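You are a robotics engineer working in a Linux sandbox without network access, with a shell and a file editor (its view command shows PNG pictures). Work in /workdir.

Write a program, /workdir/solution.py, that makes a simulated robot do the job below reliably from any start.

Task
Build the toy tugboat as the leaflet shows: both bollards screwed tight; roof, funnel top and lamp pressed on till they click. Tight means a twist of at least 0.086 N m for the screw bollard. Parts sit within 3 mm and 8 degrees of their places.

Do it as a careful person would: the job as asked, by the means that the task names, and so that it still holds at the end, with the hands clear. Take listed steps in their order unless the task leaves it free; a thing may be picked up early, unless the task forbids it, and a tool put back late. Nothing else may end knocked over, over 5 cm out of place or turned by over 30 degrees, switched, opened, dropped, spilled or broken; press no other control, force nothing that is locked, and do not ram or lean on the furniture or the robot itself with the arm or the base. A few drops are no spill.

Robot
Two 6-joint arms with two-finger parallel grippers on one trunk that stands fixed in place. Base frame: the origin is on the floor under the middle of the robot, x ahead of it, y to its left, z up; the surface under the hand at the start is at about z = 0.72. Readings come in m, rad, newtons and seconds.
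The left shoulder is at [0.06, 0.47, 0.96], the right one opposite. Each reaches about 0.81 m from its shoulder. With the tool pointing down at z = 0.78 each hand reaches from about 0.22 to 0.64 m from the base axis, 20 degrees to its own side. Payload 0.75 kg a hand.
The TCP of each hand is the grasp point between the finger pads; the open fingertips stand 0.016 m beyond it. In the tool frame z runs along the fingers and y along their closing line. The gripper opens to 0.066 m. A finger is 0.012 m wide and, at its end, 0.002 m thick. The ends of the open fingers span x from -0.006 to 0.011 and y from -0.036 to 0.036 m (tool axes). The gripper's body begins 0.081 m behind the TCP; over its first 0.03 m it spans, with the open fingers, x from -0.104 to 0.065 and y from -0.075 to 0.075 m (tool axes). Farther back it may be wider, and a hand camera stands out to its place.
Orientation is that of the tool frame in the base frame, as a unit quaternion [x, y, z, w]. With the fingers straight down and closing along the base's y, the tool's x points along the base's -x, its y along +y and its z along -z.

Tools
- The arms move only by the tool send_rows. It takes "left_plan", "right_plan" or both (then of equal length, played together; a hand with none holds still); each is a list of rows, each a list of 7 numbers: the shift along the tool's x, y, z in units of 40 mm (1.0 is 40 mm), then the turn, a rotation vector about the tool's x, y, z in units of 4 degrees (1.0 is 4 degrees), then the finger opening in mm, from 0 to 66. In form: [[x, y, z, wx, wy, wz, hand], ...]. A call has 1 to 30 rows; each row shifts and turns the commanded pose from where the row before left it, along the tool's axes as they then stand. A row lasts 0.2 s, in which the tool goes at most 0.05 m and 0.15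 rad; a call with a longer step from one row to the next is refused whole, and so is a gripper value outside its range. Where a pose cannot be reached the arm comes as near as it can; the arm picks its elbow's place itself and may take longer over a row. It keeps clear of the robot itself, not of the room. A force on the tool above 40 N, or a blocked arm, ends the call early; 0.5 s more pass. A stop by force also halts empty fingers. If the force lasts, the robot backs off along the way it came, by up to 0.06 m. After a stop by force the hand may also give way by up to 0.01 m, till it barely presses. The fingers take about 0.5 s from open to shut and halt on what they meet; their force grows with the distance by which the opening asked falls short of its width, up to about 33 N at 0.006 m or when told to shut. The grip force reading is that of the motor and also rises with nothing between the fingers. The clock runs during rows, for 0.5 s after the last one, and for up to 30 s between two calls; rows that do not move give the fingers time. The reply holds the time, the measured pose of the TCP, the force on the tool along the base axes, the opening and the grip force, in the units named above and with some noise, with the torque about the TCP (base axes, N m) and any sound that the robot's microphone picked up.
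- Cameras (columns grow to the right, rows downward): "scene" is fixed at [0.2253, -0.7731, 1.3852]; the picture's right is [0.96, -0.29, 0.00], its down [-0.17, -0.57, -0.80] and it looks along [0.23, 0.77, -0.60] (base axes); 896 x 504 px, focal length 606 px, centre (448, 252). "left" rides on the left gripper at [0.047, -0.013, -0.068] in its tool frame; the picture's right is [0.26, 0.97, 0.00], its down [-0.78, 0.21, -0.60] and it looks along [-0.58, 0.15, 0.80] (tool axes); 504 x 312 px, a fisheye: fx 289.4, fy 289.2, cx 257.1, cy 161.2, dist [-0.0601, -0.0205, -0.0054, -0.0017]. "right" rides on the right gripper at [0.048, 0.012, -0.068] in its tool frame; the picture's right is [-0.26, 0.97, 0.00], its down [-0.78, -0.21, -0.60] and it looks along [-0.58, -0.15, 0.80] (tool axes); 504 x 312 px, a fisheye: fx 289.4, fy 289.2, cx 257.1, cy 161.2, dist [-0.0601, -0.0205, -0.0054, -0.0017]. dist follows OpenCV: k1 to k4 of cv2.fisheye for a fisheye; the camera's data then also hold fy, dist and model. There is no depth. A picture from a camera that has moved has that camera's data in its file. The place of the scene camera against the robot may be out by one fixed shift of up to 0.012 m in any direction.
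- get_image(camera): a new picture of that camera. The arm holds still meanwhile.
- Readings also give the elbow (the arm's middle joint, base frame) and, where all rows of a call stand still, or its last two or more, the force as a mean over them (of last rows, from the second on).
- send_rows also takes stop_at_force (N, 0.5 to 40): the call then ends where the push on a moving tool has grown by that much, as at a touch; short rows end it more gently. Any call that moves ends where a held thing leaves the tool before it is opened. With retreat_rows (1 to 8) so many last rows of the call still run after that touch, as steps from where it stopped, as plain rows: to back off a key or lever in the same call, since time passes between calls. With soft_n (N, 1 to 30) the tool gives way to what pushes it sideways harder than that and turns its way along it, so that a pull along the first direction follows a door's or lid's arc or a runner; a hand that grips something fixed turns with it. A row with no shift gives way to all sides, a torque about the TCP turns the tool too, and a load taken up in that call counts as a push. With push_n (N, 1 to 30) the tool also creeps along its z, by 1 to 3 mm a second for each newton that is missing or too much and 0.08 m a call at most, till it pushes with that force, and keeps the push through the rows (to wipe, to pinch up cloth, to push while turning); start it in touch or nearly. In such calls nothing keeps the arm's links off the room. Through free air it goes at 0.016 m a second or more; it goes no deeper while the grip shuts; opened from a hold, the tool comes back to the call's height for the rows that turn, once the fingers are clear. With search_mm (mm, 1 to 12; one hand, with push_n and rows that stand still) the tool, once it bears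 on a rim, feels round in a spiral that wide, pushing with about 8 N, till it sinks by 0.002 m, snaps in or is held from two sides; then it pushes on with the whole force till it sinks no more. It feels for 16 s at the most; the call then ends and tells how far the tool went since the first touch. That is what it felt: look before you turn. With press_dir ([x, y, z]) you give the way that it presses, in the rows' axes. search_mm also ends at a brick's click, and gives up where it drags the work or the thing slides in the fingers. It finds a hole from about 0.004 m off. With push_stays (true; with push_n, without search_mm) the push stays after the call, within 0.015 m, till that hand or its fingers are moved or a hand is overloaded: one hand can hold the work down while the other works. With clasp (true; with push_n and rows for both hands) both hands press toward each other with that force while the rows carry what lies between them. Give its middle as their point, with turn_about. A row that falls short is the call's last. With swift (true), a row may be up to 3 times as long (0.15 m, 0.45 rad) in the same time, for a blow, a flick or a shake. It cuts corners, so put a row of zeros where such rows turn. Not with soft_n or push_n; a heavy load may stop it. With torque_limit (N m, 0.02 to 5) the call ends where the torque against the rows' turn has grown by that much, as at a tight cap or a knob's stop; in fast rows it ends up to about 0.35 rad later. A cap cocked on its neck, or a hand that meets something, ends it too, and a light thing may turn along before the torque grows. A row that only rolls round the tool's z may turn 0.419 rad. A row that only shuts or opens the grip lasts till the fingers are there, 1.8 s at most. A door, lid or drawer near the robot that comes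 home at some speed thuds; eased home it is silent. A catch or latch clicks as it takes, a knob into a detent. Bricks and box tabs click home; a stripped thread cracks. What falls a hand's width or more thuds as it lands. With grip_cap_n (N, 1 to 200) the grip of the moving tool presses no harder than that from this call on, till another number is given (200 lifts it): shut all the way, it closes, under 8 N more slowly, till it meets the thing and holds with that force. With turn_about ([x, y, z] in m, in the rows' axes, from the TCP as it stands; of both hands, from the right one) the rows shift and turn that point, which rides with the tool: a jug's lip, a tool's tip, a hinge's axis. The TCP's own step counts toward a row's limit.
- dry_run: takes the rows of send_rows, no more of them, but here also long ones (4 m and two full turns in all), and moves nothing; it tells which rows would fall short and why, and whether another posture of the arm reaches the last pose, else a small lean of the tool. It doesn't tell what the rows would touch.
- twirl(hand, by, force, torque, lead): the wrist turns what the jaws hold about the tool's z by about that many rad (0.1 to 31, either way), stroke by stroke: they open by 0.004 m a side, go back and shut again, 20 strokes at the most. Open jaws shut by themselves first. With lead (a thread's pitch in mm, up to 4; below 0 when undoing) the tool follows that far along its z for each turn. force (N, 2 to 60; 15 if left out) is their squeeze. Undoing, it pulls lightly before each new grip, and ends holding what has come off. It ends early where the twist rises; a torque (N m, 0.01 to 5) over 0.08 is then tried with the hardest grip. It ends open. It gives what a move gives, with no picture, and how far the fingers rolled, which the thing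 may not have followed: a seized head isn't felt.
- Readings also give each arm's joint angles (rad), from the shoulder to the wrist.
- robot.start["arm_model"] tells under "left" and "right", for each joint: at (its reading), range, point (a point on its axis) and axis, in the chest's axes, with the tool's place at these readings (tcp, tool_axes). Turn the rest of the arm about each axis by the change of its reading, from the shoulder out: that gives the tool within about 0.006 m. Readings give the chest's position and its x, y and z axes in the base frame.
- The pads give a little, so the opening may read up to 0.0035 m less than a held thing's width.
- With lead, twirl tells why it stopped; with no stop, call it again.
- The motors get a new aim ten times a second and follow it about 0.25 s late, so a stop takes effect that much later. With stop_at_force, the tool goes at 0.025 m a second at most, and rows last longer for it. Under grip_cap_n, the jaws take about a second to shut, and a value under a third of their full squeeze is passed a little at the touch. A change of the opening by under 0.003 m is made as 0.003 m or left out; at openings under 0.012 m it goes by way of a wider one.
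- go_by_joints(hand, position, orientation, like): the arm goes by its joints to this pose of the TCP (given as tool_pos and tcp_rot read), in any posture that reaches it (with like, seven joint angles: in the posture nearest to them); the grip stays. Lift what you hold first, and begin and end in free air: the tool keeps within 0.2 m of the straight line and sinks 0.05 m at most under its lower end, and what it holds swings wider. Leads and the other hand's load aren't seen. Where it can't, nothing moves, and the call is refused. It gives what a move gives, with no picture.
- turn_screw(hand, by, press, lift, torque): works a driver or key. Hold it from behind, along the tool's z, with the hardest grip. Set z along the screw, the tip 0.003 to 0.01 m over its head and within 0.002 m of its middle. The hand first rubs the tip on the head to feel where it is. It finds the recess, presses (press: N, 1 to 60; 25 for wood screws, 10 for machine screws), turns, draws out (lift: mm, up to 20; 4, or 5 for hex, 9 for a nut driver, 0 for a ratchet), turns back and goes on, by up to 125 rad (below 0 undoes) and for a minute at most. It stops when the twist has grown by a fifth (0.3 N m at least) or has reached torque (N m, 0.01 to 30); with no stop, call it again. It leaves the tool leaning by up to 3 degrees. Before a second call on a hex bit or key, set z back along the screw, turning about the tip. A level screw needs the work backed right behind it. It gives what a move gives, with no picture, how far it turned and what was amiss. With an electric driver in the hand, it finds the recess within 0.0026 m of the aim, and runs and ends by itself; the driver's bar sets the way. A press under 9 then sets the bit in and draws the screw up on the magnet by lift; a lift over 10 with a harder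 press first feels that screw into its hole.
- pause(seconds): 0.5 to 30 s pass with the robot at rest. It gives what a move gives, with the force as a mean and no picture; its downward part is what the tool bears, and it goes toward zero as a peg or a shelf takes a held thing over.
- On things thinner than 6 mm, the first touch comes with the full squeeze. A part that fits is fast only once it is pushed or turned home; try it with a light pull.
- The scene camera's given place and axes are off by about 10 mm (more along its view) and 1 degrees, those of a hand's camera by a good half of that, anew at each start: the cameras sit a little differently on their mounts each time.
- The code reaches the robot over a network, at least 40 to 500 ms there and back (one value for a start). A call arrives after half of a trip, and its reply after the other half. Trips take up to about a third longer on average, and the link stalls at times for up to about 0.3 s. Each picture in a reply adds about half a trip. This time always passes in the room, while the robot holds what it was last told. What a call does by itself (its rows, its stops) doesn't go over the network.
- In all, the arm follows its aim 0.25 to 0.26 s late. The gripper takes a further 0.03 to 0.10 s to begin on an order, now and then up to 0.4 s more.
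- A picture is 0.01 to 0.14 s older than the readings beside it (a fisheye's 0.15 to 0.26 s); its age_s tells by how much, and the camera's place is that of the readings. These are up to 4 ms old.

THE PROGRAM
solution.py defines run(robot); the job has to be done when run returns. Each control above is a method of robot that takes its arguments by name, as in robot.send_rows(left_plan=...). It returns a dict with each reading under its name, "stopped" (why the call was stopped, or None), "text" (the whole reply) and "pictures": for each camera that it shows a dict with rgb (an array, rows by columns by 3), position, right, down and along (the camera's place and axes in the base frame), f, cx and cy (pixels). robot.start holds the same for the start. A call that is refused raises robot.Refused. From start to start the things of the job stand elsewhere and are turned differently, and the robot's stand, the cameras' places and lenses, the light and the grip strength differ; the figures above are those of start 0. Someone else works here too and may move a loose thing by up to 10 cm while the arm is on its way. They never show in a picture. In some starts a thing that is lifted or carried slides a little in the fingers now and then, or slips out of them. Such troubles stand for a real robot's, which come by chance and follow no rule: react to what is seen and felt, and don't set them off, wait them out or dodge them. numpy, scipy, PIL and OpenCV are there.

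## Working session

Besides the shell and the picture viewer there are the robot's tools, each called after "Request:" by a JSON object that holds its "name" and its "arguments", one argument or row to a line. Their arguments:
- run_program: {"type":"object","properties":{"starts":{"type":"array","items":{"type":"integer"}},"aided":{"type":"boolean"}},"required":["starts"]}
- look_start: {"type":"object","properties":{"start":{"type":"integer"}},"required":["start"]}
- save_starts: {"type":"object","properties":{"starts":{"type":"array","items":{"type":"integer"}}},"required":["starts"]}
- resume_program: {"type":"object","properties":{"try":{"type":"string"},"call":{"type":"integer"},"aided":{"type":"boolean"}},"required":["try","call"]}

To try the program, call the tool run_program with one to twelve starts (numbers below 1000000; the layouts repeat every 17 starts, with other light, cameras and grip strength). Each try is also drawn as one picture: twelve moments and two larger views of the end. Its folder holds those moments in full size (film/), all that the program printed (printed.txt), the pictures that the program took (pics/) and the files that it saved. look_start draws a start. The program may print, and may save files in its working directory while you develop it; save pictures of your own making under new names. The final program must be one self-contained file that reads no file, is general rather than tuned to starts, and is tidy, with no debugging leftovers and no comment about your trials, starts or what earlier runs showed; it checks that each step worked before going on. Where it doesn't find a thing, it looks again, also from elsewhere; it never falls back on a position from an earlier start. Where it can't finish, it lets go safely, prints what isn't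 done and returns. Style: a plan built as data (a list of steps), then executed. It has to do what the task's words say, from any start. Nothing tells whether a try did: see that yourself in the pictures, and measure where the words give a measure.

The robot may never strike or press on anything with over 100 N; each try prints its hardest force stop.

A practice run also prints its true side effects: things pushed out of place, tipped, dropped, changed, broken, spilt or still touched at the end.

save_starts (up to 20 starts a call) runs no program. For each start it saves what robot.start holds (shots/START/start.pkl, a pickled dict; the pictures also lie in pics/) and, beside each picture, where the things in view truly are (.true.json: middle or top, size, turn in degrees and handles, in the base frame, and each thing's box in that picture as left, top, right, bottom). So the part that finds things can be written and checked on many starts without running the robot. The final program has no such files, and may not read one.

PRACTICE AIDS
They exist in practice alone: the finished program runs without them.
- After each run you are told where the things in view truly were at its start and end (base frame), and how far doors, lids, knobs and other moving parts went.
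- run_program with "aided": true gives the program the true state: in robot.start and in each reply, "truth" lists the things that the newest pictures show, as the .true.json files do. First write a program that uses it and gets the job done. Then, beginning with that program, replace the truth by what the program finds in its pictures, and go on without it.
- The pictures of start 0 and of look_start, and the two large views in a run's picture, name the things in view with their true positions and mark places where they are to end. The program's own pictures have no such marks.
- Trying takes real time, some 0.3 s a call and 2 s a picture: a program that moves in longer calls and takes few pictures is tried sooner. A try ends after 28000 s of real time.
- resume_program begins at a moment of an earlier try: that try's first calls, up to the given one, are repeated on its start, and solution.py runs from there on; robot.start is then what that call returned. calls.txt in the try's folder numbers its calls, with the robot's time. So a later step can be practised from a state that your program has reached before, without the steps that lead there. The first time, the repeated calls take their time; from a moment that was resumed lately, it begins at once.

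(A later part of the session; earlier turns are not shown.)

```bash
cd /workdir && cat src/job.py src/steps.py src/plan.py
```

```text
from work import *
# ---------------------------------------------------------------- the job

TRIES = 7


class Job:
    """Works through the plan, and keeps count of the parts that are fitted."""

    def __init__(self, robot):
        self.link = Link(robot)
        self.bench = Bench(self.link)
        self.hand, self.fitted, self.caught, self.astray = Hand(self.bench), {}, set(), []

    @property
    def undone(self):
        return [step for step in STEPS if self.fitted.get(step.name) not in self.bench.parts]

    def seat(self, step):
        return self.fitted[step.host].pose @ step.offset

    def persist(self, name, action, *arguments):
        """Do something, and after a setback get clear and take it up anew."""
        for count in range(TRIES):
            try:
                if count:
                    self.hand.recover()
                return action(*arguments)
            except Setback as trouble:
                note('!! setback', name, str(trouble))  #DEV
                print(f"{name}: {trouble}")
        raise Setback(f"{name} keeps going wrong")

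    def survey(self):
        self.bench.survey()
        self.fitted["hull"] = self.bench.hull

    def shift(self, part, move, coming=()):
        """Make a planned move, but push a part that is too hemmed in for it; tells whether the part is now in the hand."""
        bench, hand = self.bench, self.hand
        stroke = plan_push(bench, part, coming) if pick_toll(bench, part, bench.ground(part)) > CRAMPED else None
        if stroke:
            note(part.kind.name, 'push', stroke.arm.side, np.degrees(np.pi - lean(stroke.tool)), stroke.tip / MM, stroke.shift / MM, 'toll', stroke.toll, 'at', (carry(stroke.tool, stroke.tip) - part.middle) / MM)  #DEV
            hand.push(part, stroke)
        elif np.isfinite(move.toll):
            note(part.kind.name, move.arm.side, 'tilt', np.degrees(np.arctan2(-(part.pose @ move.tool)[2, 0], -(part.pose @ move.tool)[2, 2])), 'toll', move.toll, 'relay' * (move.relay is not None))  #DEV
            hand.take(move)
            if move.relay is not None:
                hand.set_down(move.relay)
        elif not coming:
            raise Setback(f"there is no way to grip the {part.kind.name}")
        return hand.part is part

    def clear_the_way(self):
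        """Move the parts that would be hard to reach by the time they are needed."""
        bench, built = self.bench, {"hull": self.bench.hull}
        for index, step in enumerate(STEPS):
            seat, coming = built[step.host].pose @ step.offset, list(built.values())
            used = [part for part in bench.parts if not part.fitted and all(part.kind is not later.kind for later in STEPS[index:])]
            for _ in range(9):
                bench.seek()
                tolls = {part: pick_toll(bench, part, bench.ground(part, *used, coming=coming)) for part in bench.loose(step.kind)}
                for part in [part for part, toll in tolls.items() if toll > 6][:2]:
                    if tolls[part] > min(pick_toll(bench, part, bench.ground(part)) + 4, CRAMPED):
                        self.shift(part, plan_move(bench, part, seat, step.depth + HOVER + 4 * MM, coming), coming)
                        break
                else:
                    break
            built[step.name] = Part(step.kind, seat)

    def fetch(self, step):
        """Get a part for a step into the hand, in a grip that suits its seat."""
        bench = self.bench
        for _ in range(8):
            bench.seek(everywhere=not bench.loose(step.kind))
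            moves = [plan_move(bench, part, self.seat(step), step.depth + HOVER + 4 * MM) for part in bench.loose(step.kind)]
            if not moves:
                raise Setback(f"no {step.kind.name} is to be seen")
            move = min(moves, key=lambda move: move.toll)
            if self.shift(move.part, move):
                return move.part
        raise Setback(f"the {step.kind.name} cannot be gripped the right way")

    def sits(self, part, step, fastened=False):
        """Look whether a part is in its seat, and turn it back if it has only swivelled.

        One that has yet to be screwed down may be on its way there."""
        above = step.rests * (step.fasten == "screw" and not fastened)
        for turns_left in range(4, -1, -1):
            if self.hand.sits(part, lambda: self.seat(step), above or min(step.depth, 5 * MM), above):
                return True
            seat = self.seat(step)
            in_seat = part in self.bench.parts and np.linalg.norm((part.pose - seat)[:3, 3]) < 3 * MM
            if not (turns_left and part.kind.swivels and in_seat and part.misfit(seat)[2] > 0.06):
                return False
            self.hand.turn_back(part, seat)

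    def in_place(self, step):
        """The part that an earlier attempt has left in the seat or let fall into it, if there is one.

        One that has clicked or caught its thread is not pulled at again, as the boat would come with it."""
        bench, seat = self.bench, self.seat(step)
        if step.kind in bench.missing and any(np.linalg.norm((lead - seat[:3, 3])[:2]) < 0.04 for lead in bench.leads):
            bench.add(Part(step.kind, seat))
        for part in bench.loose(step.kind):
            if min(part.misfit(seat)[0], np.hypot(*(part.pose - seat)[:2, 3])) < 4 * MM:
                self.hand.face(part)
                if self.sits(part, step) and step.fasten != "press" or step in self.caught and part in bench.parts:
                    return part
        self.caught.discard(step)

    def carry_out(self, step):
        note('STEP', step.name)  #DEV
        hand, part = self.hand, self.in_place(step)
        if not part:
            part = self.fetch(step)
            went_in = hand.put(step, lambda: self.seat(step), self.fitted[step.host])
            if step.fasten == "press" and went_in:
                self.caught.add(step)
            hand.let_go()
            if not self.sits(part, step):
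                raise Setback(f"the {step.kind.name} does not sit in its place")
            if step.fasten == "press" and not went_in:
                raise Setback(f"the {step.kind.name} did not click")
        if step.fasten == "screw":
            self.caught.add(step)
            hand.screw(part, self.seat(step))
            if not self.sits(part, step, True):
                raise Setback("the bollard is not right down")
        part.pose, part.fitted, self.fitted[step.name] = self.seat(step), True, part

    def inspect(self):
        """Look the boat over from both sides; a part that has left its place counts as lost."""
        bench, hand, shots = self.bench, self.hand, []
        for hand.arm in bench.arms:
            ground, eyes = bench.ground(), []
            for _ in range(2):
                joints = viewpoint(hand.arm, ground, bench.hull.pose[:3, 3] + (0, 0.02, 0.09), 0.25, eyes, 0.8)
                if joints is not None:
                    bench.travel(hand.arm, joints, ground)
                    shots.append(hand.look())
                    eyes.append(shots[-1].camera[:3, 3])
        note('inspect', *shots)  #DEV
        self.astray = []
        for step in STEPS:
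            part = self.fitted[step.name]
            seat = part.pose
            worth, count = merit(shots, bench.parts, part, SEATED)
            note('  ', step.name, worth, count, np.array(part.misfit(seat)) / (MM, MM, np.pi / 180))  #DEV
            if count > 40 and (worth < LIKELY or (np.array(part.misfit(seat)) > (3 * MM, 3 * MM, 0.09)).any()):
                hand.face(part)
                if not self.sits(part, step, True):
                    self.astray.append(step)
            part.pose = self.seat(step)

    def build(self):
        self.persist("survey", self.survey)
        self.persist("clearing the way", self.clear_the_way)
        for _ in range(2):
            for step in self.undone:
                self.persist(step.name, self.carry_out, step)
            self.persist("inspection", self.inspect)
            if not self.undone:
                break

    def wind_up(self):
        self.hand.recover()
        for arm in self.bench.arms:
            self.bench.park(arm)


def run(robot):
    job = Job(robot)
    for action in (job.build, lambda: job.persist("winding up", job.wind_up)):
        try:
            action()
        except Setback as trouble:
            print(f"Giving up: {trouble}.")
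    faults = [step.name for step in STEPS if step in job.undone + job.astray]
    print(f"Not done: {', '.join(faults)}." if faults else "The tugboat is built.")
from plan import *
# ---------------------------------------------------------------- the plan

class Step:
    """A part to be fitted: on which part and where, how deep it goes in, and which of its points have to meet."""

    def __init__(self, name, kind, host, at, depth, fasten=None, marks=((0, 0, 0),), yaw=0.0, rests=0.0, circles=6):
        self.name, self.kind, self.host, self.fasten, self.rests, self.circles = name, kind, host, fasten, rests * MM, circles
        self.offset, self.depth, self.marks = frame(np.array(at) * MM, rot_z(yaw)), depth * MM, np.array(marks) * MM


def corners(length, width):
    return level(oblong(length, width), 0)


STEPS = [
    Step("aft ballast weight", WEIGHT, "hull", (POCKETS[0], 0, FLOOR), 4.4, marks=corners(14, 14)),
    Step("fore ballast weight", WEIGHT, "hull", (POCKETS[1], 0, FLOOR), 4.4, marks=corners(14, 14)),
    Step("deck", DECK_PLATE, "hull", (-0.75, 0, RIM + 0.3), 20.2, marks=[(x, 0, 0) for x in HOLES]),
    Step("aft bollard", BOLLARD, "hull", (STUDS[0], 0, 49.7), 14.2, "screw", rests=7.2),
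    Step("fore bollard", BOLLARD, "hull", (STUDS[1], 0, 49.7), 14.2, "screw", rests=7.2),
    Step("port barrel", BARREL, "deck", (*CUP, DECK), 6.4),
    Step("starboard barrel", BARREL, "deck", (CUP[0], -CUP[1], DECK), 6.4),
    Step("port life ring", LIFE_RING, "deck", (*PEG, DECK), 11.1),
    Step("starboard life ring", LIFE_RING, "deck", (PEG[0], -PEG[1], DECK), 11.1),
    Step("cabin", CABIN_BOX, "deck", (0.15, 0, DECK), 12.6, marks=corners(45, 23)),
    Step("lower red funnel ring", RED_RING, "cabin", (POST, 0, 36.3), 50.5),
    Step("white funnel ring", WHITE_RING, "cabin", (POST, 0, 50.3), 36.5),
    Step("upper red funnel ring", RED_RING, "cabin", (POST, 0, 64.3), 22.5),
    Step("funnel top", FUNNEL_TOP, "cabin", (POST, 0, 78.5), 8.3, "press", rests=1.5),
    Step("wheelhouse", WHEELHOUSE, "cabin", (26.95, 0, 36.3), 6.2, marks=corners(16, 19)),
    Step("roof", ROOF_PLATE, "wheelhouse", (0, 0, 31.6), 3.8, "press", corners(18, 21), rests=1.4),
    Step("mast", MAST, "roof", (0, 0, 11.1), 11.2),
    Step("pennant", PENNANT, "mast", (0, 0, 26), 40.7, yaw=np.pi),
    Step("lamp", LAMP, "mast", (0, 0, 58.2), 8.5, "press", rests=1.7, circles=0),
    Step("paddle wheel", WHEEL, "hull", FORK, 27.0, marks=[(0, y, 0) for y in (-27, 27)]),
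]
from bench import *
# ---------------------------------------------------------------- choosing grips

FINGER_TOLL = np.array([np.inf, 14, 6, 2, 0.7, 0.2, 0])
PALM_TOLL = np.array([np.inf, np.inf, 30, 10, 4, 1, 0])
RELAY_TOLL, CRAMPED, SWING_STEP = 7.0, 10.0, 0.13
STROKES = ((40 * MM, 7 * MM, 0.0), (40 * MM, 5 * MM, 1.5), (22 * MM, 3.3 * MM, 5.0))
FINGER_END = np.concatenate([np.linspace(*FINGERS[1].vertices[edge], 100) for edge in FINGERS[1].edges[FINGERS[1].sharp]])
FINGER_END = FINGER_END[np.unique(np.round(FINGER_END / (0.5 * MM)), axis=0, return_index=True)[1]]
FINGER_END = FINGER_END[FINGER_END[:, 2] > 0]
PUSH_TURNS = Rotation.from_euler("ZYZ", np.random.default_rng(0).uniform((-1.2, 2.0, -np.pi), (1.2, np.pi, np.pi), (90000, 3))).as_matrix()
PICK_GAP, RELEASE_GAP, PICK_RISE = 4 * MM, 2 * MM, 30 * MM


def strain(arm, tools):
    """The toll for holding the tool in some poses; it grows near the ends of the joints' travel and near poses that failed."""
    joints = arm.joints_at(tools)
    near = np.stack([(joints[..., 1] - 1.12) / 0.11, (0.75 - joints[..., 2]) / 0.39, (0.7 - joints[..., 4]) / 0.44,
                     (joints[..., 4] - 1.7) / 0.4, (np.abs(joints[..., 3]) - 1.3) / 1.1, (np.abs(joints[..., 5]) - 2.2) / 0.75], -1)
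    toll = 4 * (np.maximum(near, 0) ** 2).sum(-1) + 3 * (1 + tools[..., 2, 2]) + 0.05 * joints[..., 5] ** 2
    for pose in arm.shunned:
        close = np.linalg.norm(tools[..., :2, 3] - pose[:2, 3], axis=-1) < 0.02
        toll += 4 * close * np.exp(-((tools[..., :3, :3] - pose[:3, :3]) ** 2).sum((-1, -2)) / 0.2)
    return np.where(((joints > JOINT_LOW) & (joints < JOINT_HIGH)).all(-1), toll, np.inf)


class Grips:
    """Ways to hold a part: poses of the tool in the part's frame, each with a width and a toll."""

    def __init__(self, kind, given=None):
        given = given or [(tool, pinch.width, pinch.toll) for pinch in kind.pinches for tool in pinch.tools]
        self.kind, self.twins = kind, np.array(kind.twins)
        self.tools, self.widths, self.tolls = map(np.array, zip(*given))

    def possible(self, pose):
        """The pairs of a twin and a grip in which the hand comes from above and keeps clear of the part itself."""
        part = Part(self.kind, frame(rot=pose[:3, :3]))
        tools = part.pose @ self.twins[:, None] @ self.tools
        roll = np.abs(tools[..., 2, 1])
        twin, grip = np.nonzero((tools[..., 2, 2] < -0.2) & (roll < (0.36 if self.kind.repeats == ROUND else 0.75)))
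        alone = Ground([part], floor=-1, corner=(-0.17, -0.17), size=(340, 340))
        toll = self.tolls[grip] + 25 * np.maximum(roll[twin, grip] - 0.13, 0)
        for width in np.unique(self.widths[grip]):
            some = self.widths[grip] == width
            poses = tools[twin[some], grip[some]]
            gap, grazing = (2 * PICK_GAP, 30) if np.abs(poses[:, 2, 1]).min() > 0.25 else (PICK_GAP, np.inf)
            palm = np.concatenate([PALM_POINTS, PALM_POINTS * (1, -1, 1), paired(KNUCKLE_POINTS, width + 2 * gap)])
            toll[some] += PALM_TOLL[alone.room(poses, palm)] + np.where(alone.room(poses, paired(FINGER_POINTS, width + 2 * gap)), 0, grazing)
        keep = np.isfinite(toll)
        return twin[keep], grip[keep], toll[keep]


class Station:
    """A part's pose, with the least toll and the best twin for each arm and grip there."""

    def __init__(self, arms, grips, pose, rise=PICK_RISE, gap=PICK_GAP, possible=None):
        self.arms, self.grips, self.pose, self.gap = arms, grips, pose, gap
        self.twin, self.grip, toll = possible or grips.possible(pose)
        self.tools = pose @ grips.twins[self.twin] @ grips.tools[self.grip]
        self.tolls = np.array([toll + (strain(arm, self.tools) + strain(arm, lifted(self.tools, rise))) / 2 for arm in arms])

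    def among(self, ground):
        """Add the toll for coming near other things."""
        for arm, tolls in zip(self.arms, self.tolls):
            for width in np.unique(self.grips.widths):
                some, opening = np.isfinite(tolls) & (self.grips.widths[self.grip] == width), width + 2 * self.gap
                tolls[some] += FINGER_TOLL[ground.room(self.tools[some], paired(FINGER_POINTS, opening))]
                some &= np.isfinite(tolls)
                tolls[some] += PALM_TOLL[ground.room(self.tools[some], palm_points(arm, opening))]
        return self

    @property
    def least(self):
        least = np.full((len(self.arms), len(self.grips.tools)), np.inf)
        for row, tolls in zip(least, self.tolls):
            np.minimum.at(row, self.grip, tolls)
        return least

    def best_twin(self, arm, grip):
        return self.grips.twins[self.twin[np.where(self.grip == grip, self.tolls[arm], np.inf).argmin()]]


class Move:
    """One carry of a part: by which arm, in which grip, and to which spot on the board if not to its seat."""

    def __init__(self, part, start, end, relay=None, extra=0.0):
        tolls = start.least + end.least
        arm, grip = np.unravel_index(tolls.argmin(), tolls.shape)
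        self.part, self.relay, self.toll = part, relay, tolls.min() + extra
        if np.isfinite(self.toll):
            self.arm, self.width = start.arms[arm], start.grips.widths[grip]
            self.tool = start.best_twin(arm, grip) @ start.grips.tools[grip]


def free_spots(bench, ground, kind, rest):
    """Poses in which a part, lying as in `rest`, can be put down on the board with room around it."""
    on_end = abs(rest[2, 2]) > 0.9
    yaws = np.radians(np.arange(0, 360 / kind.repeats if on_end else 360, 30))
    rest = frame(rot=rest[:3, :3])
    rest = shifted(rest, -UP * carry(rest, kind.shape.vertices)[:, 2].min())
    places = [frame((x, y, 0), rot_z(yaw)) for x in np.arange(-0.28, 0.281, 0.035) for y in np.arange(-0.15, 0.151, 0.03) for yaw in yaws]
    places = np.array(places) @ rest
    corners = np.array(list(np.ndindex(2, 2, 2))) * (kind.shape.high - kind.shape.low) + kind.shape.low
    placed = corners @ places[:, :3, :3].transpose(0, 2, 1) + places[:, None, :3, 3]
    poses = bench.board.pose @ places[(np.abs(placed[..., :2]) < BOARD.shape.high[:2] - 8 * MM).all((1, 2))]
    return poses[ground.room(lifted(poses, 0.014), kind.shape.skin(7 * MM)) == AMPLE]


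def best_spot(bench, ground, grips, arms, rests, toll_of, limit=np.inf):
    """The spot on the board for which `toll_of` its station is least."""
    stations = []
    for rest in rests:
        possible = grips.possible(rest)
        stations += [Station(arms, grips, pose, possible=possible) for pose in free_spots(bench, ground, grips.kind, rest)]
    bounds, best = [toll_of(station) for station in stations], (limit, None)
    for index in np.argsort(bounds)[:60]:
        if bounds[index] < best[0] - 0.5:
            best = min(best, (toll_of(stations[index].among(ground)), stations[index]), key=lambda pair: pair[0])
    return best[1]


def pick_toll(bench, part, ground):
    return Station(bench.arms, Grips(part.kind), part.pose).among(ground).least.min()


def plan_move(bench, part, seat, rise, coming=()):
    """The best next move of a part toward its seat: straight there, or to a spot where it can be gripped anew.

    With parts that are `coming` before it, the move is to a spot that they leave within reach."""
    grips, ground, arms = Grips(part.kind), bench.ground(part), bench.arms
    later = bench.ground(part, coming=coming) if coming else ground
    start, end = Station(arms, grips, part.pose).among(ground), Station(arms, grips, seat, rise, RELEASE_GAP).among(later)
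    move, first, last = Move(part, start, end, extra=np.inf if coming else 0.0), start.least, end.least
    limit = move.toll - RELAY_TOLL
    if limit > first.min() + last.min() + 1:
        rests = [rest for rest in part.kind.rests if rest[2, 2] > 0.9 or abs(rest[2, 2]) < 0.1 and not part.upright]
        for onward in (lambda least: (least + last).min(), lambda least: 50 + np.minimum(least.min(1), 9).sum()):
            spot = best_spot(bench, later, grips, arms, rests, lambda spot: (spot.least + first).min() + onward(spot.least), limit)
            if spot is not None:
                return Move(part, start, spot, spot.pose, RELAY_TOLL + onward(spot.least))
    return move


def plan_turn(bench, part, seat):
    """A grip in which a part can be turned on the spot toward a seat's heading, and by what share of the way."""
    grips, ground = Grips(part.kind), bench.ground(part)
    start, angle, choices = Station(bench.arms, grips, part.pose).among(ground), wrap(heading(seat) - heading(part.pose)), []
    for share in (1, 0.6, 0.3):
        end = Station(bench.arms, grips, spun(part.pose, angle * share, part.pose[:3, 3])).among(ground)
        choices.append((Move(part, start, end, extra=10 / share + 4 * abs(angle) * share), share))
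    move, share = min(choices, key=lambda choice: choice[0].toll)
    if not np.isfinite(move.toll):
        raise Setback(f"the {part.kind.name} cannot be turned")
    return move, share


def push_ends(bench, part, coming):
    """The shifts along the board that take a part to where it is easier to grip, with their tolls, the best first."""
    ground, later, grips = bench.ground(part), bench.ground(part, coming=coming), Grips(part.kind)
    skin, ends = part.shape.skin(4 * MM), []
    poses = [spun(part.pose, turn, part.middle) for turn in ((0,) if part.kind.repeats == ROUND and part.upright else (-0.25, 0.25))]
    possible = [grips.possible(pose) for pose in poses]

    def toll_at(shift, ground):
        return max(Station(bench.arms, grips, shifted(pose, shift), possible=ways).among(ground).least.min()
                   for pose, ways in zip(poses, possible))

    limit = toll_at(np.zeros(3), later) - 3
    for way in (rot_z(angle)[:, 0] for angle in np.radians(range(0, 360, 10))):
        before = np.inf
        for length in np.arange(0.02, 0.17, 0.015):
            room = ground.room(np.array([shifted(part.pose, way * gone + UP * 3 * MM) for gone in np.arange(0, length, 0.005)]), skin)
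            on_board = np.abs(carry(inverse(bench.board.pose), part.middle + way * length)) < BOARD.shape.high - 0.01
            if room.min() < min(room[0], 3) or not on_board[:2].all():
                break
            toll = toll_at(way * length, later)
            if coming and toll > RELAY_TOLL:
                toll = min(toll, toll_at(way * length, ground) + RELAY_TOLL)
            if toll < limit:
                ends.append((max(toll, min(before, toll + 10)) + 40 * length, way * length))
            if max(toll, before) < 3:
                break
            before = toll
    return sorted(ends, key=lambda end: end[0])


class Stroke:
    """The best way for a fingertip to push a part a little way along the board, or to draw it by its hollow.

    The tip goes `depth` below the part's top. A finger that leans over the part would ride up on it."""

    def __init__(self, arms, ground, part, shift, depth, limit):
        self.shift, self.depth, self.toll, self.arm = shift, depth, limit, None
        self.ground, self.alone = ground, Ground([part], floor=-1, corner=part.middle[:2] - 0.17, size=(340, 340))
        way, middle = unit(shift), np.append(part.middle[:2], part.top - depth)
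        rear = middle + way * (((carry(part.pose, part.shape.vertices) - middle) @ way).min() - 2.5 * MM)
        for arm, side in ((arm, side) for side in (0, -0.55, 0.55, -1, 1) for arm in arms):
            opening, turns = abs(side) * WIDE_OPEN, rot_z(arm.bearing(middle)) @ PUSH_TURNS
            ends = paired(FINGER_END, opening)
            ends = ends[ends[:, 1] * side >= 0]
            turns = turns[arm.reaches(frames(middle - turns @ ends.mean(0), turns))][:3000]
            rise, ahead = turns[:, 2] @ ends.T, way @ turns @ ends.T
            lowest = rise.min(1)
            rise -= lowest[:, None]
            below, level, above = (np.where(rise < depth + more * MM, ahead, -1) for more in (-1.5, 0, 1.5))
            overhang = 10 * np.maximum((above.max(1) - below.max(1)) / (3 * MM) - 0.3, 0) ** 2
            self.weigh(arm, opening, turns, ends[level.argmax(1)], rear - np.outer(lowest, UP), overhang, 0.0)
            if part.upright and part.kind.hollow and depth < 4 * MM:
                tips = (rise < depth) @ ends / (rise < depth).sum(1, keepdims=True)
                spare = part.kind.hollow - 2 * MM - (np.linalg.norm(ends - tips[:, None], axis=2) * (rise < depth)).max(1)
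                spots = middle + np.outer(spare / 2, way) - np.outer(lowest, UP)
                self.weigh(arm, opening, turns, tips, spots, np.where(spare > 0, overhang + 1, np.inf), depth + MM)

    def weigh(self, arm, opening, turns, tips, spots, extra, dip):
        """Try turns of the tool, each with a tip over a spot and the tool's origin at the height of that spot."""
        tools = frames(spots - (turns @ tips[..., None])[..., 0] * (1, 1, 0), turns)
        tolls, fingers = np.zeros(len(tools)), paired(FINGER_POINTS, opening)
        for poses in (tools, tools + frame(self.shift) - np.eye(4)):
            toll = np.maximum(strain(arm, poses), strain(arm, lifted(poses, PICK_RISE))) + extra + (opening > 0)
            for table, points in ((FINGER_TOLL, fingers), (PALM_TOLL, palm_points(arm, opening))):
                some = np.maximum(toll, tolls) < self.toll
                toll[some] += table[self.ground.room(poses[some], points)]
            tolls = np.maximum(tolls, toll)
        some = np.flatnonzero(tolls < self.toll)
        some = some[self.alone.room(lifted(tools[some], dip), fingers) > 0]
        if len(some):
            best = some[tolls[some].argmin()]
            self.toll, self.arm, self.opening, self.tool, self.tip = tolls[best], arm, opening, tools[best], tips[best]
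            self.extra = extra[best], dip  #DEV


def plan_push(bench, part, coming=()):
    """The first of the strokes that take a part to where it can be gripped, or None."""
    ground, ends, best = bench.ground(part), push_ends(bench, part, coming), (np.inf, None)
    for first, depth, extra in STROKES:
        for end_toll, shift in ends[:8]:
            length, strokes = np.linalg.norm(shift), []
            stops = np.array([0, *np.linspace(min(first, length), length, int(max(length - first, 0) / STROKES[0][0] + 1.9))]) / length
            for start, stop in zip(stops, stops[1:]):
                there = Part(part.kind, shifted(part.pose, shift * start))
                strokes.append(Stroke(bench.arms, ground, there, shift * (stop - start), depth, best[0] - end_toll - extra - 0.5))
                if strokes[-1].arm is None:
                    break
            else:
                best = end_toll + extra + max(stroke.toll for stroke in strokes), strokes[0]
    return best[1]


def plan_swing(arms, ground, centre, opening):
    """The longest clockwise swing of a hand round an upright line: the arm, and its poses at steps of SWING_STEP."""
    swings = []
    for arm, tilt in ((arm, tilt) for arm in arms for tilt in np.radians(range(-20, 56, 5))):
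        yaws = arm.bearing(centre) + np.arange(np.pi, -np.pi, -SWING_STEP)
        poses = np.array([frame(centre, tool_turn(yaw, tilt)) @ frame(-PAD) for yaw in yaws])
        tolls = np.maximum(strain(arm, poses), strain(arm, lifted(poses, PICK_RISE)))
        free = np.flatnonzero(tolls < 6)
        free = free[(ground.room(poses[free], paired(FINGER_POINTS, opening)) > 3) & (ground.room(poses[free], palm_points(arm, opening)) > 4)]
        for good in (free[tolls[free] < limit] for limit in (1.5, 2.5, 4, 6)):
            for run in np.split(good, np.flatnonzero(np.diff(good) > 1) + 1):
                spare = max(len(run) - int(np.pi / SWING_STEP), 0) // 2
                run = run[spare:len(run) - spare]
                if len(run) > 6:
                    swings.append((len(run) * np.cos(tilt) - 3 * tolls[run].max(), arm, poses[run]))
    if not swings:
        raise Setback("no hand can swing round the bollard")
    return max(swings, key=lambda swing: swing[0])[1:]
```

```bash
cd /workdir && cat src/parts.py src/space.py
```

```text
from arm import *
# ---------------------------------------------------------------- the kit (millimetres; x points to the bow)

BOARD_TOP, TABLE_TOP = 0.728, 0.7205
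QUARTER = np.pi / 2
ROUND = 24
PAD = np.array([3.6, 0.0, 12.9]) * MM
TILTS = np.radians([*range(-130, -60, 10), *range(-60, 61, 5), *range(70, 131, 10)])


def spot(x=0.0, y=0.0, z=0.0, rot=None):
    return frame((x, y, z), rot)


def mirrored(half):
    return np.array([(x, -y) for x, y in half] + list(half[::-1]))


def oblong(length, width):
    return mirrored([(-length, width), (length, width)])


def polygon(radius, sides=20):
    angles = (np.arange(sides) + 0.5) * 2 * np.pi / sides
    return radius * np.column_stack([np.cos(angles), np.sin(angles)])


def level(outline, z):
    return np.column_stack([outline, np.full(len(outline), z)])


def inset(outline, by):
    inward = unit(np.roll(outline, -1, 0) - outline)[:, ::-1] * (-1, 1)
    before = np.roll(inward, 1, 0)
    return outline + by * (inward + before) / (1 + (inward * before).sum(1))[:, None]


def wall(quarter, out, along=0.0, z=0.0):
    """A frame on an upright wall that faces so many quarter turns from the bow."""
    return frame(rot=rot_z(quarter * QUARTER)) @ spot(out, along, z, np.array([[0, 0, 1.0], [1, 0, 0], [0, 1, 0]]))


STUDS, HOLES, POCKETS = (-109.5, 104.0), (-109.0, 105.0), (-45.6, 19.3)
RIM, FLOOR, DECK, CABIN, HOUSE, ROOF, RING = 43.4, 18.2, 5.9, 35.3, 30.9, 10.6, 13.9
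POST, CUP, PEG, FORK = -26.1, (71.1, 29.0), (-75.8, 35.2), (-165.6, 0.0, 35.6)
DECK_RIM = np.array([(-135.1, 48.2), (-119.2, 57.7), (27.9, 57.7), (64.8, 53.1), (95.1, 43.0), (120.0, 26.0), (135.1, 7.0)])


def hull_shape():
    rim = mirrored([(-135.3, 48.1), (-117.0, 57.3), (26.8, 57.3), (63.1, 52.9), (93.2, 43.1), (118.2, 26.5), (133.5, 7.4)])
    shape = Shape().loft([level(rim * (0.894, 0.786), 0), level(rim, RIM), level(inset(rim, 4.2), RIM),
                          level(inset(rim, 7.1), FLOOR)], "red")
    for x in STUDS:
        shape.turned([(6.9, FLOOR), (6.9, 43.8)], "red", spot(x))
        shape.turned([(4.0, 43.8), (4.0, 62.0), (3.0, 63.9)], "white", spot(x))
    for x in POCKETS:
        walls = ((17.7, FLOOR), (17.7, 22.6), (14.8, 22.6), (14.8, FLOOR))
        shape.loft([level(oblong(half, half) + (x, 0), z) for half, z in walls], "red", (False, False))
    for y in ((-31.4, -23.7), (23.7, 31.4)):
        shape.box((-177.4, -130.3), y, (22.0, 32.1), "red")
        shape.box((-177.4, -169.9), y, (32.1, 42.3), "red").box((-161.3, -153.8), y, (32.1, 42.3), "red")
    return shape


def deck_shape():
    shape = Shape().prism(mirrored(DECK_RIM), 0, DECK, "tan").box((-45.0, 45.3), (-23.1, 23.1), (DECK, 18.5), "tan")
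    for x in HOLES:
        shape.patch(polygon(4.56), spot(x, 0, DECK), "hole")
    for side in (-1, 1):
        shape.turned([(6.87, DECK), (6.87, 17.0)], "tan", spot(PEG[0], side * PEG[1]))
        shape.tube(10.46, 13.45, DECK, 12.3, "tan", spot(CUP[0], side * CUP[1]))
    return shape


def cabin_shape():
    shape = Shape().loft([level(oblong(49.85, 27.85), z) for z in (0, 14.4, CABIN)], ["blue", "white"])
    shape.box((10.8, 43.1), (-19.1, 19.1), (CABIN, 42.5), "white")
    shape.turned([(5.75, CABIN), (5.75, 77.6), (4.5, 77.6), (4.5, 85.3), (3.0, 86.8)], "white", spot(POST))
    for quarter in (1, 3):
        for along in (-33.9, -11.3, 11.3, 33.9):
            shape.patch(polygon(5.87), wall(quarter, 27.85, along, 24.85), "glass")
    return shape


def house_shape():
    shape = Shape().box((-21, 21), (-23.9, 23.9), (0, HOUSE), "yellow").box((-18.4, 18.4), (-21.35, 21.35), (HOUSE, 35.4), "yellow")
    for quarter in range(4):
        out, middle, half = (23.9, 9.25, 7.57) if quarter % 2 else (21.0, 10.6, 8.65)
        for along in (-middle, middle):
            shape.patch(oblong(half, 6.05), wall(quarter, out, along, 21.9), "glass")
    return shape


def life_ring_shape():
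    corners = ((12.8, 3.2), (12.8, 8.3), (11.2, 8.3), (11.2, 3.2))
    profile = [(r + 3.2 * np.sin(a), z - 3.2 * np.cos(a))
               for k, (r, z) in enumerate(corners) for a in (k + np.array([0, 0.5, 1])) * QUARTER]
    return Shape().turned(profile + profile[:1], "orange", caps=(False, False), smooth=True)


def lamp_shape():
    dome = [(7.27, 8.7)] + [(7.27 * np.cos(a), 13.1 + 7.3 * np.sin(a)) for a in np.linspace(0, 1.4, 6)]
    return Shape().turned([(7.1, 0), (7.1, 8.7)], "orange").turned(dome, "amber", smooth=True)


def wheel_shape():
    shape, axle = Shape(), spot(rot=rot_x(QUARTER))
    for low in (-22.6, 19.4):
        shape.prism(polygon(25.0, 8), low, low + 3.2, "yellow", axle)
    for low in (-32.8, 22.6):
        shape.turned([(3.5, low), (3.5, low + 10.2)], "white", axle)
    for k in range(4):
        shape.box((-24.5, 24.5), (-19.4, 19.4), (-1, 1), "yellow", spot(rot=rot_y((k + 0.5) * np.pi / 4)))
    return shape


def finger_shape(side):
    """A finger in the tool's frame, with the hand shut."""
    rings = []
    for z, front in ((-81, 19.2), (-59, 19.1), (-57, 23.6), (-54, 25.8), (-51, 27.0), (-48, 27.1), (-45, 26.4),
                     (-42, 24.2), (-38, 19.3), (15.88, 8.55)):
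        back = 15.8 - z
        low, inner, outer = -1.36 - 0.358 * min(back, 68), 0.1 * min(back, 73) - 0.05, 1.81 + 0.442 * back if z > -40 else 27.07
        near, far = sorted((side * inner, side * outer))
        rings.append(np.array([(low, near, z), (front, near, z), (front, far, z), (low, far, z)]))
    return Shape().loft(rings, "finger").done()


FINGERS = {side: finger_shape(side) for side in (-1, 1)}


class Pinch:
    """Where a part may be held: the point between the pads, the width there, and the headings of the closing line.

    Without headings the part is held end to end."""

    def __init__(self, point, width, headings=(0,), toll=0.0):
        self.point, self.width, self.toll = np.array(point) * MM, width * MM, toll
        turns = [tool_turn(yaw, tilt) for yaw in np.radians(headings) for tilt in TILTS] or [rot_x(QUARTER), rot_x(-QUARTER)]
        self.tools = [frame(self.point, turn if len(headings) else turn @ tool_turn(0, 0)) @ frame(-PAD) for turn in turns]


class Kind:
    """A sort of part: its shape, how often it repeats in a turn, its pinches and the ways it can lie."""

    def __init__(self, name, shape, repeats=1, pinches=(), tumbles=(), flips=False, rolls=False, swivels=False, hollow=0.0):
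        self.name, self.shape, self.repeats, self.pinches, self.hollow = name, shape.done(), repeats, pinches, hollow * MM
        self.swivels, self.turns_that_count = swivels, np.array([1, not rolls, repeats != ROUND])
        self.twins = [frame(rot=rot_z(k * 2 * np.pi / repeats)) for k in range(repeats)]
        if flips:
            self.twins += [twin @ frame(UP * self.shape.high[2], rot_x(np.pi)) for twin in self.twins]
        self.rests = [frame(-UP * (self.shape.vertices @ turn[2]).min(), turn) for turn in (np.eye(3), *tumbles)]


class Part:
    def __init__(self, kind, pose):
        self.kind, self.shape, self.pose, self.fitted = kind, kind.shape, pose, False

    @property
    def middle(self):
        return carry(self.pose, self.shape.middle)

    @property
    def top(self):
        return carry(self.pose, self.shape.vertices)[:, 2].max()

    @property
    def upright(self):
        return min(lean(self.pose @ twin) for twin in self.kind.twins) < 0.4

    def misfit(self, seat):
        """How far the part is beside and above a seat, and by what angle it is turned from it."""
        miss = self.middle - carry(seat, self.shape.middle)
        turns = [vector_of((inverse(seat @ twin) @ self.pose)[:3, :3]) for twin in self.kind.twins]
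        return np.hypot(*miss[:2]), miss[2], np.linalg.norm(min(turns, key=np.linalg.norm) * self.kind.turns_that_count)


ON_SIDE, ON_EDGE, OVER = rot_y(QUARTER), rot_x(QUARTER), rot_y(np.pi)
ANY_WAY = range(0, 360, 15)

BOARD = Kind("board", Shape().box((-349.2, 349.2), (-179.1, 179.1), (-7.6, 0), "teal"), 2)
HULL = Kind("hull", hull_shape())
DECK_PLATE = Kind("deck", deck_shape(), 1, [Pinch((x, 0, 13), 46.2, (0, 180), toll) for x, toll in ((-6, 0), (-28, 3), (16, 3), (30, 6))])
WEIGHT = Kind("ballast weight", Shape().box((-13.85, 13.85), (-13.85, 13.85), (0, 19.3), "steel"), 4,
              [Pinch((0, 0, 13.5), 27.7)], [ON_SIDE], True)
BOLLARD = Kind("bollard", Shape().turned([(8.5, 0), (8.5, 7.45), (12.57, 7.45), (12.57, 17.8), (8.6, 19), (2, 20)], "black"),
               ROUND, [Pinch((0, 0, 12.8), 25.1)], [ON_SIDE, OVER, rot_y(1.07)])
BARREL = Kind("barrel", Shape().turned([(9.7, z) for z in (0, 7.3, 9.9, 17.6, 20.2, 27.5)],
                                       ["brown", "hoop", "brown", "hoop", "brown"]),
              ROUND, [Pinch((0, 0, 17), 19.4)], [ON_SIDE], True)
LIFE_RING = Kind("life ring", life_ring_shape(), ROUND, [Pinch((0, 0, 7.5), 32.0)], [ON_SIDE], True, hollow=8.0)
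CABIN_BOX = Kind("cabin", cabin_shape(), 1, [Pinch((0, 0, 24), 55.7, (0, 180)), Pinch((POST, 0, 56), 11.5, ANY_WAY, 3.0)],
                 [ON_EDGE, ON_EDGE.T, ON_SIDE, ON_SIDE.T, rot_x(2.01), rot_x(-2.01), rot_y(2.55), rot_y(-1.94)])
RED_RING, WHITE_RING = (Kind(f"{paint} funnel ring", Shape().tube(6.5, 14.8, 0, RING, paint), ROUND,
                             [Pinch((0, 0, 8.5), 29.6)], [ON_SIDE], True, hollow=6.5) for paint in ("red", "white"))
FUNNEL_TOP = Kind("funnel top", Shape().turned([(15.77, 0), (15.77, 16.6), (12.5, 16.6), (12.5, 12.4)], "black"),
                  ROUND, [Pinch((0, 0, 9), 31.5)], [ON_SIDE, OVER], hollow=12.5)
WHEELHOUSE = Kind("wheelhouse", house_shape(), 2, [Pinch((0, 0, 21), 47.8), Pinch((0, 0, 21), 42.0, (90,))], [ON_SIDE, ON_EDGE, OVER])
ROOF_PLATE = Kind("roof", Shape().box((-22.8, 22.8), (-25.75, 25.75), (0, ROOF), "blue").tube(7.3, 10.6, ROOF, 22.3, "blue"), 2,
                  [Pinch((0, 0, 7.5), 51.5), Pinch((0, 0, 7.5), 45.6, (90,)), Pinch((0, 0, 17.5), 21.2, ANY_WAY[:12], 3.0)],
                  [OVER, ON_SIDE, ON_EDGE, rot_y(2.37), rot_x(2.48)])
MAST = Kind("mast", Shape().turned([(7, 0), (7, 26), (3.64, 26), (3.64, 57.2), (2.24, 57.2), (2.24, 65.2), (1, 66.7)], "white"),
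            ROUND, [Pinch((0, 0, 19.5), 14.0)], [ON_SIDE])
PENNANT = Kind("pennant", Shape().tube(4.15, 7, 0, 17.6, "green").prism([(6.5, 0.3), (31.7, 9), (6.5, 17.5)], -1, 1, "green",
                                                                      spot(rot=ON_EDGE)),
               1, [Pinch((0, 0, 9.5), 14.0, (0, 180)), Pinch((0, 0, 9.5), 14.0, (-30, -15, 15, 30, 150, 165, 195, 210), 1.0),
                   Pinch((0, 0, 13.5), 14.0, (-45, -30, 0, 30, 45, 135, 150, 180, 210, 225), 3.0),
                   *(Pinch((0, side * out, 8.8), 14.0, (80, 90, 100), out) for side in (-1, 1) for out in (3.5, 5, 6.5))],
               [rot_y(0.19) @ ON_EDGE], True, swivels=True)
LAMP = Kind("lamp", lamp_shape(), ROUND, [Pinch((0, 0, 9.5), 14.4), Pinch((0, 0, 10.2), 20.3, (), 4.0)], [ON_SIDE])
WHEEL = Kind("paddle wheel", wheel_shape(), 2, [Pinch((0, 0, 15), 45.2), Pinch((0, 19, 0), 46.2, (90, 270), 8.0)], [rot_x(1.08)], rolls=True)

KIT = [CABIN_BOX, WHEEL, WHEELHOUSE, ROOF_PLATE, WEIGHT, WEIGHT, FUNNEL_TOP, RED_RING, RED_RING, WHITE_RING, LIFE_RING,
       LIFE_RING, BARREL, BARREL, BOLLARD, BOLLARD, MAST, PENNANT, LAMP]
from parts import *
# ---------------------------------------------------------------- free space

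GAZE = unit([0.0, -0.33, 1.0])
MARGINS = ((0, 0.2), (1, 0.4), (2, 0.6), (4, 0.8), (7, 0.8), (12, 12.0))
AMPLE = len(MARGINS)
STAND_FRONT, STAND_TOP, CLIMB = 0.183, 0.84, 1.5
HAND_BOXES = (((-28, 28), (-79, 79), (-115, -78)), ((-110, -20), (-29, 29), (-140, -84)),
              ((20, 70), (-5, 31), (-112, -62)), ((-35, 35), (-35, 35), (-230, -115)))
KNUCKLE = ((-30, 29), (6, 30), (-81, -37))
FINGER_POINTS, KNUCKLE_POINTS = FINGERS[1].skin(3 * MM), Shape().box(*KNUCKLE, "finger").done().skin(9 * MM)
FINGER_POINTS = FINGER_POINTS[FINGER_POINTS[:, 2] > -0.04]
PALM_POINTS = np.concatenate([Shape().box(*box, "finger").done().skin(10 * MM) for box in HAND_BOXES])


def paired(points, opening):
    one = points + (0, opening / 2, 0)
    return np.concatenate([one, one * (1, -1, 1)])


def palm_points(arm, opening):
    return np.concatenate([PALM_POINTS * (1, arm.mirror, 1), paired(KNUCKLE_POINTS, opening)])


def hand_points(arm, opening):
    return np.concatenate([palm_points(arm, opening), paired(FINGER_POINTS, opening)])


def lifted(poses, by):
    return poses + frame(UP * by) - np.eye(4)


def height_map(parts, corner, cells, cell, floor):
    """The height of the parts over a grid; a small or steep face counts as high as its highest corner."""
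    top = np.full(cells, floor, np.float32)
    faces = [carry(part.pose, part.shape.vertices)[part.shape.quads[part.shape.normals @ part.pose[2, :3] > 0.02]] for part in parts]
    for face in sorted((face for some in faces for face in some), key=lambda face: face[:, 2].max()):
        outline, size = np.round((face[:, :2] - corner)[:, ::-1] / cell * 16).astype(np.int32), np.ptp(face, axis=0)
        normal = unit(cross(face[2] - face[0], face[3] - face[1])) if size[2] > 2 * MM and size @ size > 0.07 ** 2 else 0 * UP
        if normal[2] < 0.3:
            cv2.fillConvexPoly(top, outline, float(face[:, 2].max()), shift=4)
        else:
            under = np.nonzero(cv2.fillConvexPoly(np.zeros(cells, np.uint8), outline, 1, shift=4))
            top[under] = np.maximum(top[under], (face[0] @ normal - (corner + np.transpose(under) * cell) @ normal[:2]) / normal[2])
    return top


class Ground:
    """Height maps of all that stands on the table, each with a wider margin than the one before."""

    def __init__(self, parts, back_wall=np.ones_like, floor=TABLE_TOP, corner=(0.1, -0.6), size=(800, 1200)):
        self.corner, self.size, self.floor = np.array(corner), np.array(size), floor
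        top = height_map(parts, self.corner, size, MM, floor)
        beyond = corner[0] + np.arange(size[0])[:, None] * MM - back_wall(corner[1] + np.arange(size[1]) * MM)
        top = np.maximum(top, floor + np.clip(1.75 * beyond, 0, 0.33)).astype(np.float32)
        if floor == TABLE_TOP:
            top[:int((STAND_FRONT - corner[0]) / MM)] = STAND_TOP
        maps, grown = [], 0
        for across, above in MARGINS:
            top = cv2.dilate(top, cv2.getStructuringElement(cv2.MORPH_ELLIPSE, (2 * (across - grown) + 1,) * 2))
            maps.append((top + np.float32(above * MM - floor)).astype(np.float16))
            grown = across
        self.maps = np.stack(maps, -1).reshape(-1, AMPLE)

    def cells(self, points):
        cell = np.clip(((points[..., :2] - self.corner) / MM + 0.5).astype(int), 0, self.size - 1)
        return cell[..., 0] * self.size[1] + cell[..., 1]

    def room(self, poses, points):
        """For each pose, how many of the margins the points keep; 0 is a collision."""
        kept = np.zeros(len(poses), int)
        for start in range(0, len(poses), 100):
            some = poses[start:start + 100]
            placed = points @ some[:, :3, :3].transpose(0, 2, 1) + (some[:, None, :3, 3] - UP * self.floor)
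            cells, kept[start:start + 100] = self.cells(placed), AMPLE
            pose, point = np.nonzero(self.maps[cells, -1] > placed[..., 2])
            np.minimum.at(kept, start + pose, (self.maps[cells[pose, point]] <= placed[pose, point, 2:]).sum(1))
        return kept

    def depth(self, poses, points):
        """For each pose, by how much it has to rise for the points to keep the widest margin."""
        placed = points @ poses[:, :3, :3].transpose(0, 2, 1) + (poses[:, None, :3, 3] - UP * self.floor)
        return (self.maps[self.cells(placed), -1] - placed[..., 2]).max(1)

    def hides(self, target, eyes):
        """Whether something stands between a point and each of the eyes."""
        line = target + unit(eyes - target)[:, None] * np.arange(0.025, 0.12, 0.003)[:, None]
        return (self.maps[self.cells(line), 2] > line[..., 2] - self.floor).any(1)


def raised(arm, joints, height):
    """The joints that hold the tool at a height, drawn toward the shoulder as far as the reach demands."""
    pose = arm.pose_at(joints)
    lift, inward = max(height - pose[2, 3], 0), unit((arm.base[:3, 3] - pose[:3, 3]) * (1, 1, 0))
    for ease, back in ((ease, back) for ease in (1, 0.7, 0.4, 0) for back in np.arange(0, 0.6 * lift + MM, 0.005)):
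        turn = rot_of(vector_of(tool_turn(heading(pose) + np.pi, 0) @ pose[:3, :3].T) * (1 - ease))
        high = frame(pose[:3, 3] + UP * lift + inward * back, turn @ pose[:3, :3])
        if arm.reaches(high) and np.abs(arm.joints_at(high) - joints).max() < 1.5:
            return arm.joints_at(high)
    return joints


def route(arm, ground, goal, points):
    """A series of joint angles that takes the points, which ride with the tool, up, across and down to the goal."""
    start, best = arm.joints, None
    ends = [arm.pose_at(start), arm.pose_at(goal)]
    tight = ground.room(np.array(ends), points)
    for lift in (None, 0.0, 0.025, 0.05, 0.08, 0.12, 0.17, 0.23):
        stops = [start, goal]
        if lift is not None:
            stops[1:1] = [raised(arm, joints, max(end[2, 3] for end in ends) + lift) for joints in stops]
        poses = np.array([arm.pose_at(joints) for a, b in zip(stops, stops[1:])
                          for joints in np.linspace(a, b, int(np.abs(b - a).max() / 0.025) + 2)])
        due = np.full(len(poses), AMPLE)
        for end, room in zip(ends, tight):
            if room < AMPLE:
                due = np.minimum(due, room + np.linalg.norm(poses[:, :3, 3] - end[:3, 3], axis=1) // 0.012)
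        short = np.maximum(due - ground.room(poses, points), 0).max()
        if best is None or short < best[0]:
            best = short, stops
        if short == 0:
            break
    if best[0] > 2:
        raise Setback(f"the {arm.side} arm has no free way")
    return [start] + [stop for before, stop in zip(best[1], best[1][1:]) if np.abs(stop - before).max() > 1e-4]


def low_route(arm, ground, goal, points):
    """Rows that carry a load to the goal no higher than the things on the way demand, or None if the arm cannot follow."""
    joints = np.linspace(arm.joints, goal, 60)
    poses = np.array([arm.pose_at(each) for each in joints])
    height, gone = poses[:, 2, 3], np.append(0, np.cumsum(np.linalg.norm(np.diff(poses[:, :2, 3], axis=0), axis=1)))
    least = height + ground.depth(poses, points)
    least = np.maximum(least + np.minimum(np.minimum(gone, gone[-1] - gone) / 3, 8 * MM), min(height[0], height[-1]))
    least[[0, -1]] = np.maximum(least[[0, -1]], height[[0, -1]])
    least = (least - CLIMB * np.abs(gone[:, None] - gone)).max(1)
    least = np.minimum(np.maximum.accumulate(least), np.maximum.accumulate(least[::-1])[::-1])
    poses[:, 2, 3] = least
    way = np.vstack([joints[0], arm.joints_at(poses), goal])
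    if not arm.reaches(poses).all() or np.abs(np.diff(way[1:-1], axis=0)).max() > 0.25:
        return None
    return arm.rows_along(way, 0.7)


def viewpoint(arm, ground, target, distance, taken=(), slant=0.45):
    """Joint angles from which the hand's camera sees a point well, and from another side than the eyes in `taken`."""
    ahead, poses = arm.bearing(target), []
    for yaw, tilt in ((ahead + yaw, tilt) for yaw in np.radians(range(-150, 151, 15)) for tilt in np.radians(range(-40, 41, 10))):
        turn = tool_turn(yaw, tilt)
        poses.append(frame(target - turn @ carry(arm.mount, GAZE * distance), turn))
    poses = np.array(poses)
    poses = poses[arm.reaches(poses)]
    poses = poses[ground.room(lifted(poses, -0.015), hand_points(arm, WIDE_OPEN)) == AMPLE]
    if not len(poses):
        return None
    eyes, joints = (poses @ arm.mount)[:, :3, 3], arm.joints_at(poses)
    sights = unit(eyes - target)
    cost = 4 * (np.arccos(sights[:, 2]) - slant) ** 2 + 0.25 * np.abs(joints - arm.joints).max(1) + 3 * ground.hides(target, eyes)
    cost += 0.3 * np.maximum(0.6 - joints[:, [2, 4]], 0).sum(1) / 0.3 + 0.1 * np.abs(joints[:, 5])
    for eye in taken:
        cost += 1.5 * np.exp(-0.5 * (np.linalg.norm(sights - unit(eye - target), axis=1) / 0.35) ** 2)
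    return joints[cost.argmin()]
```

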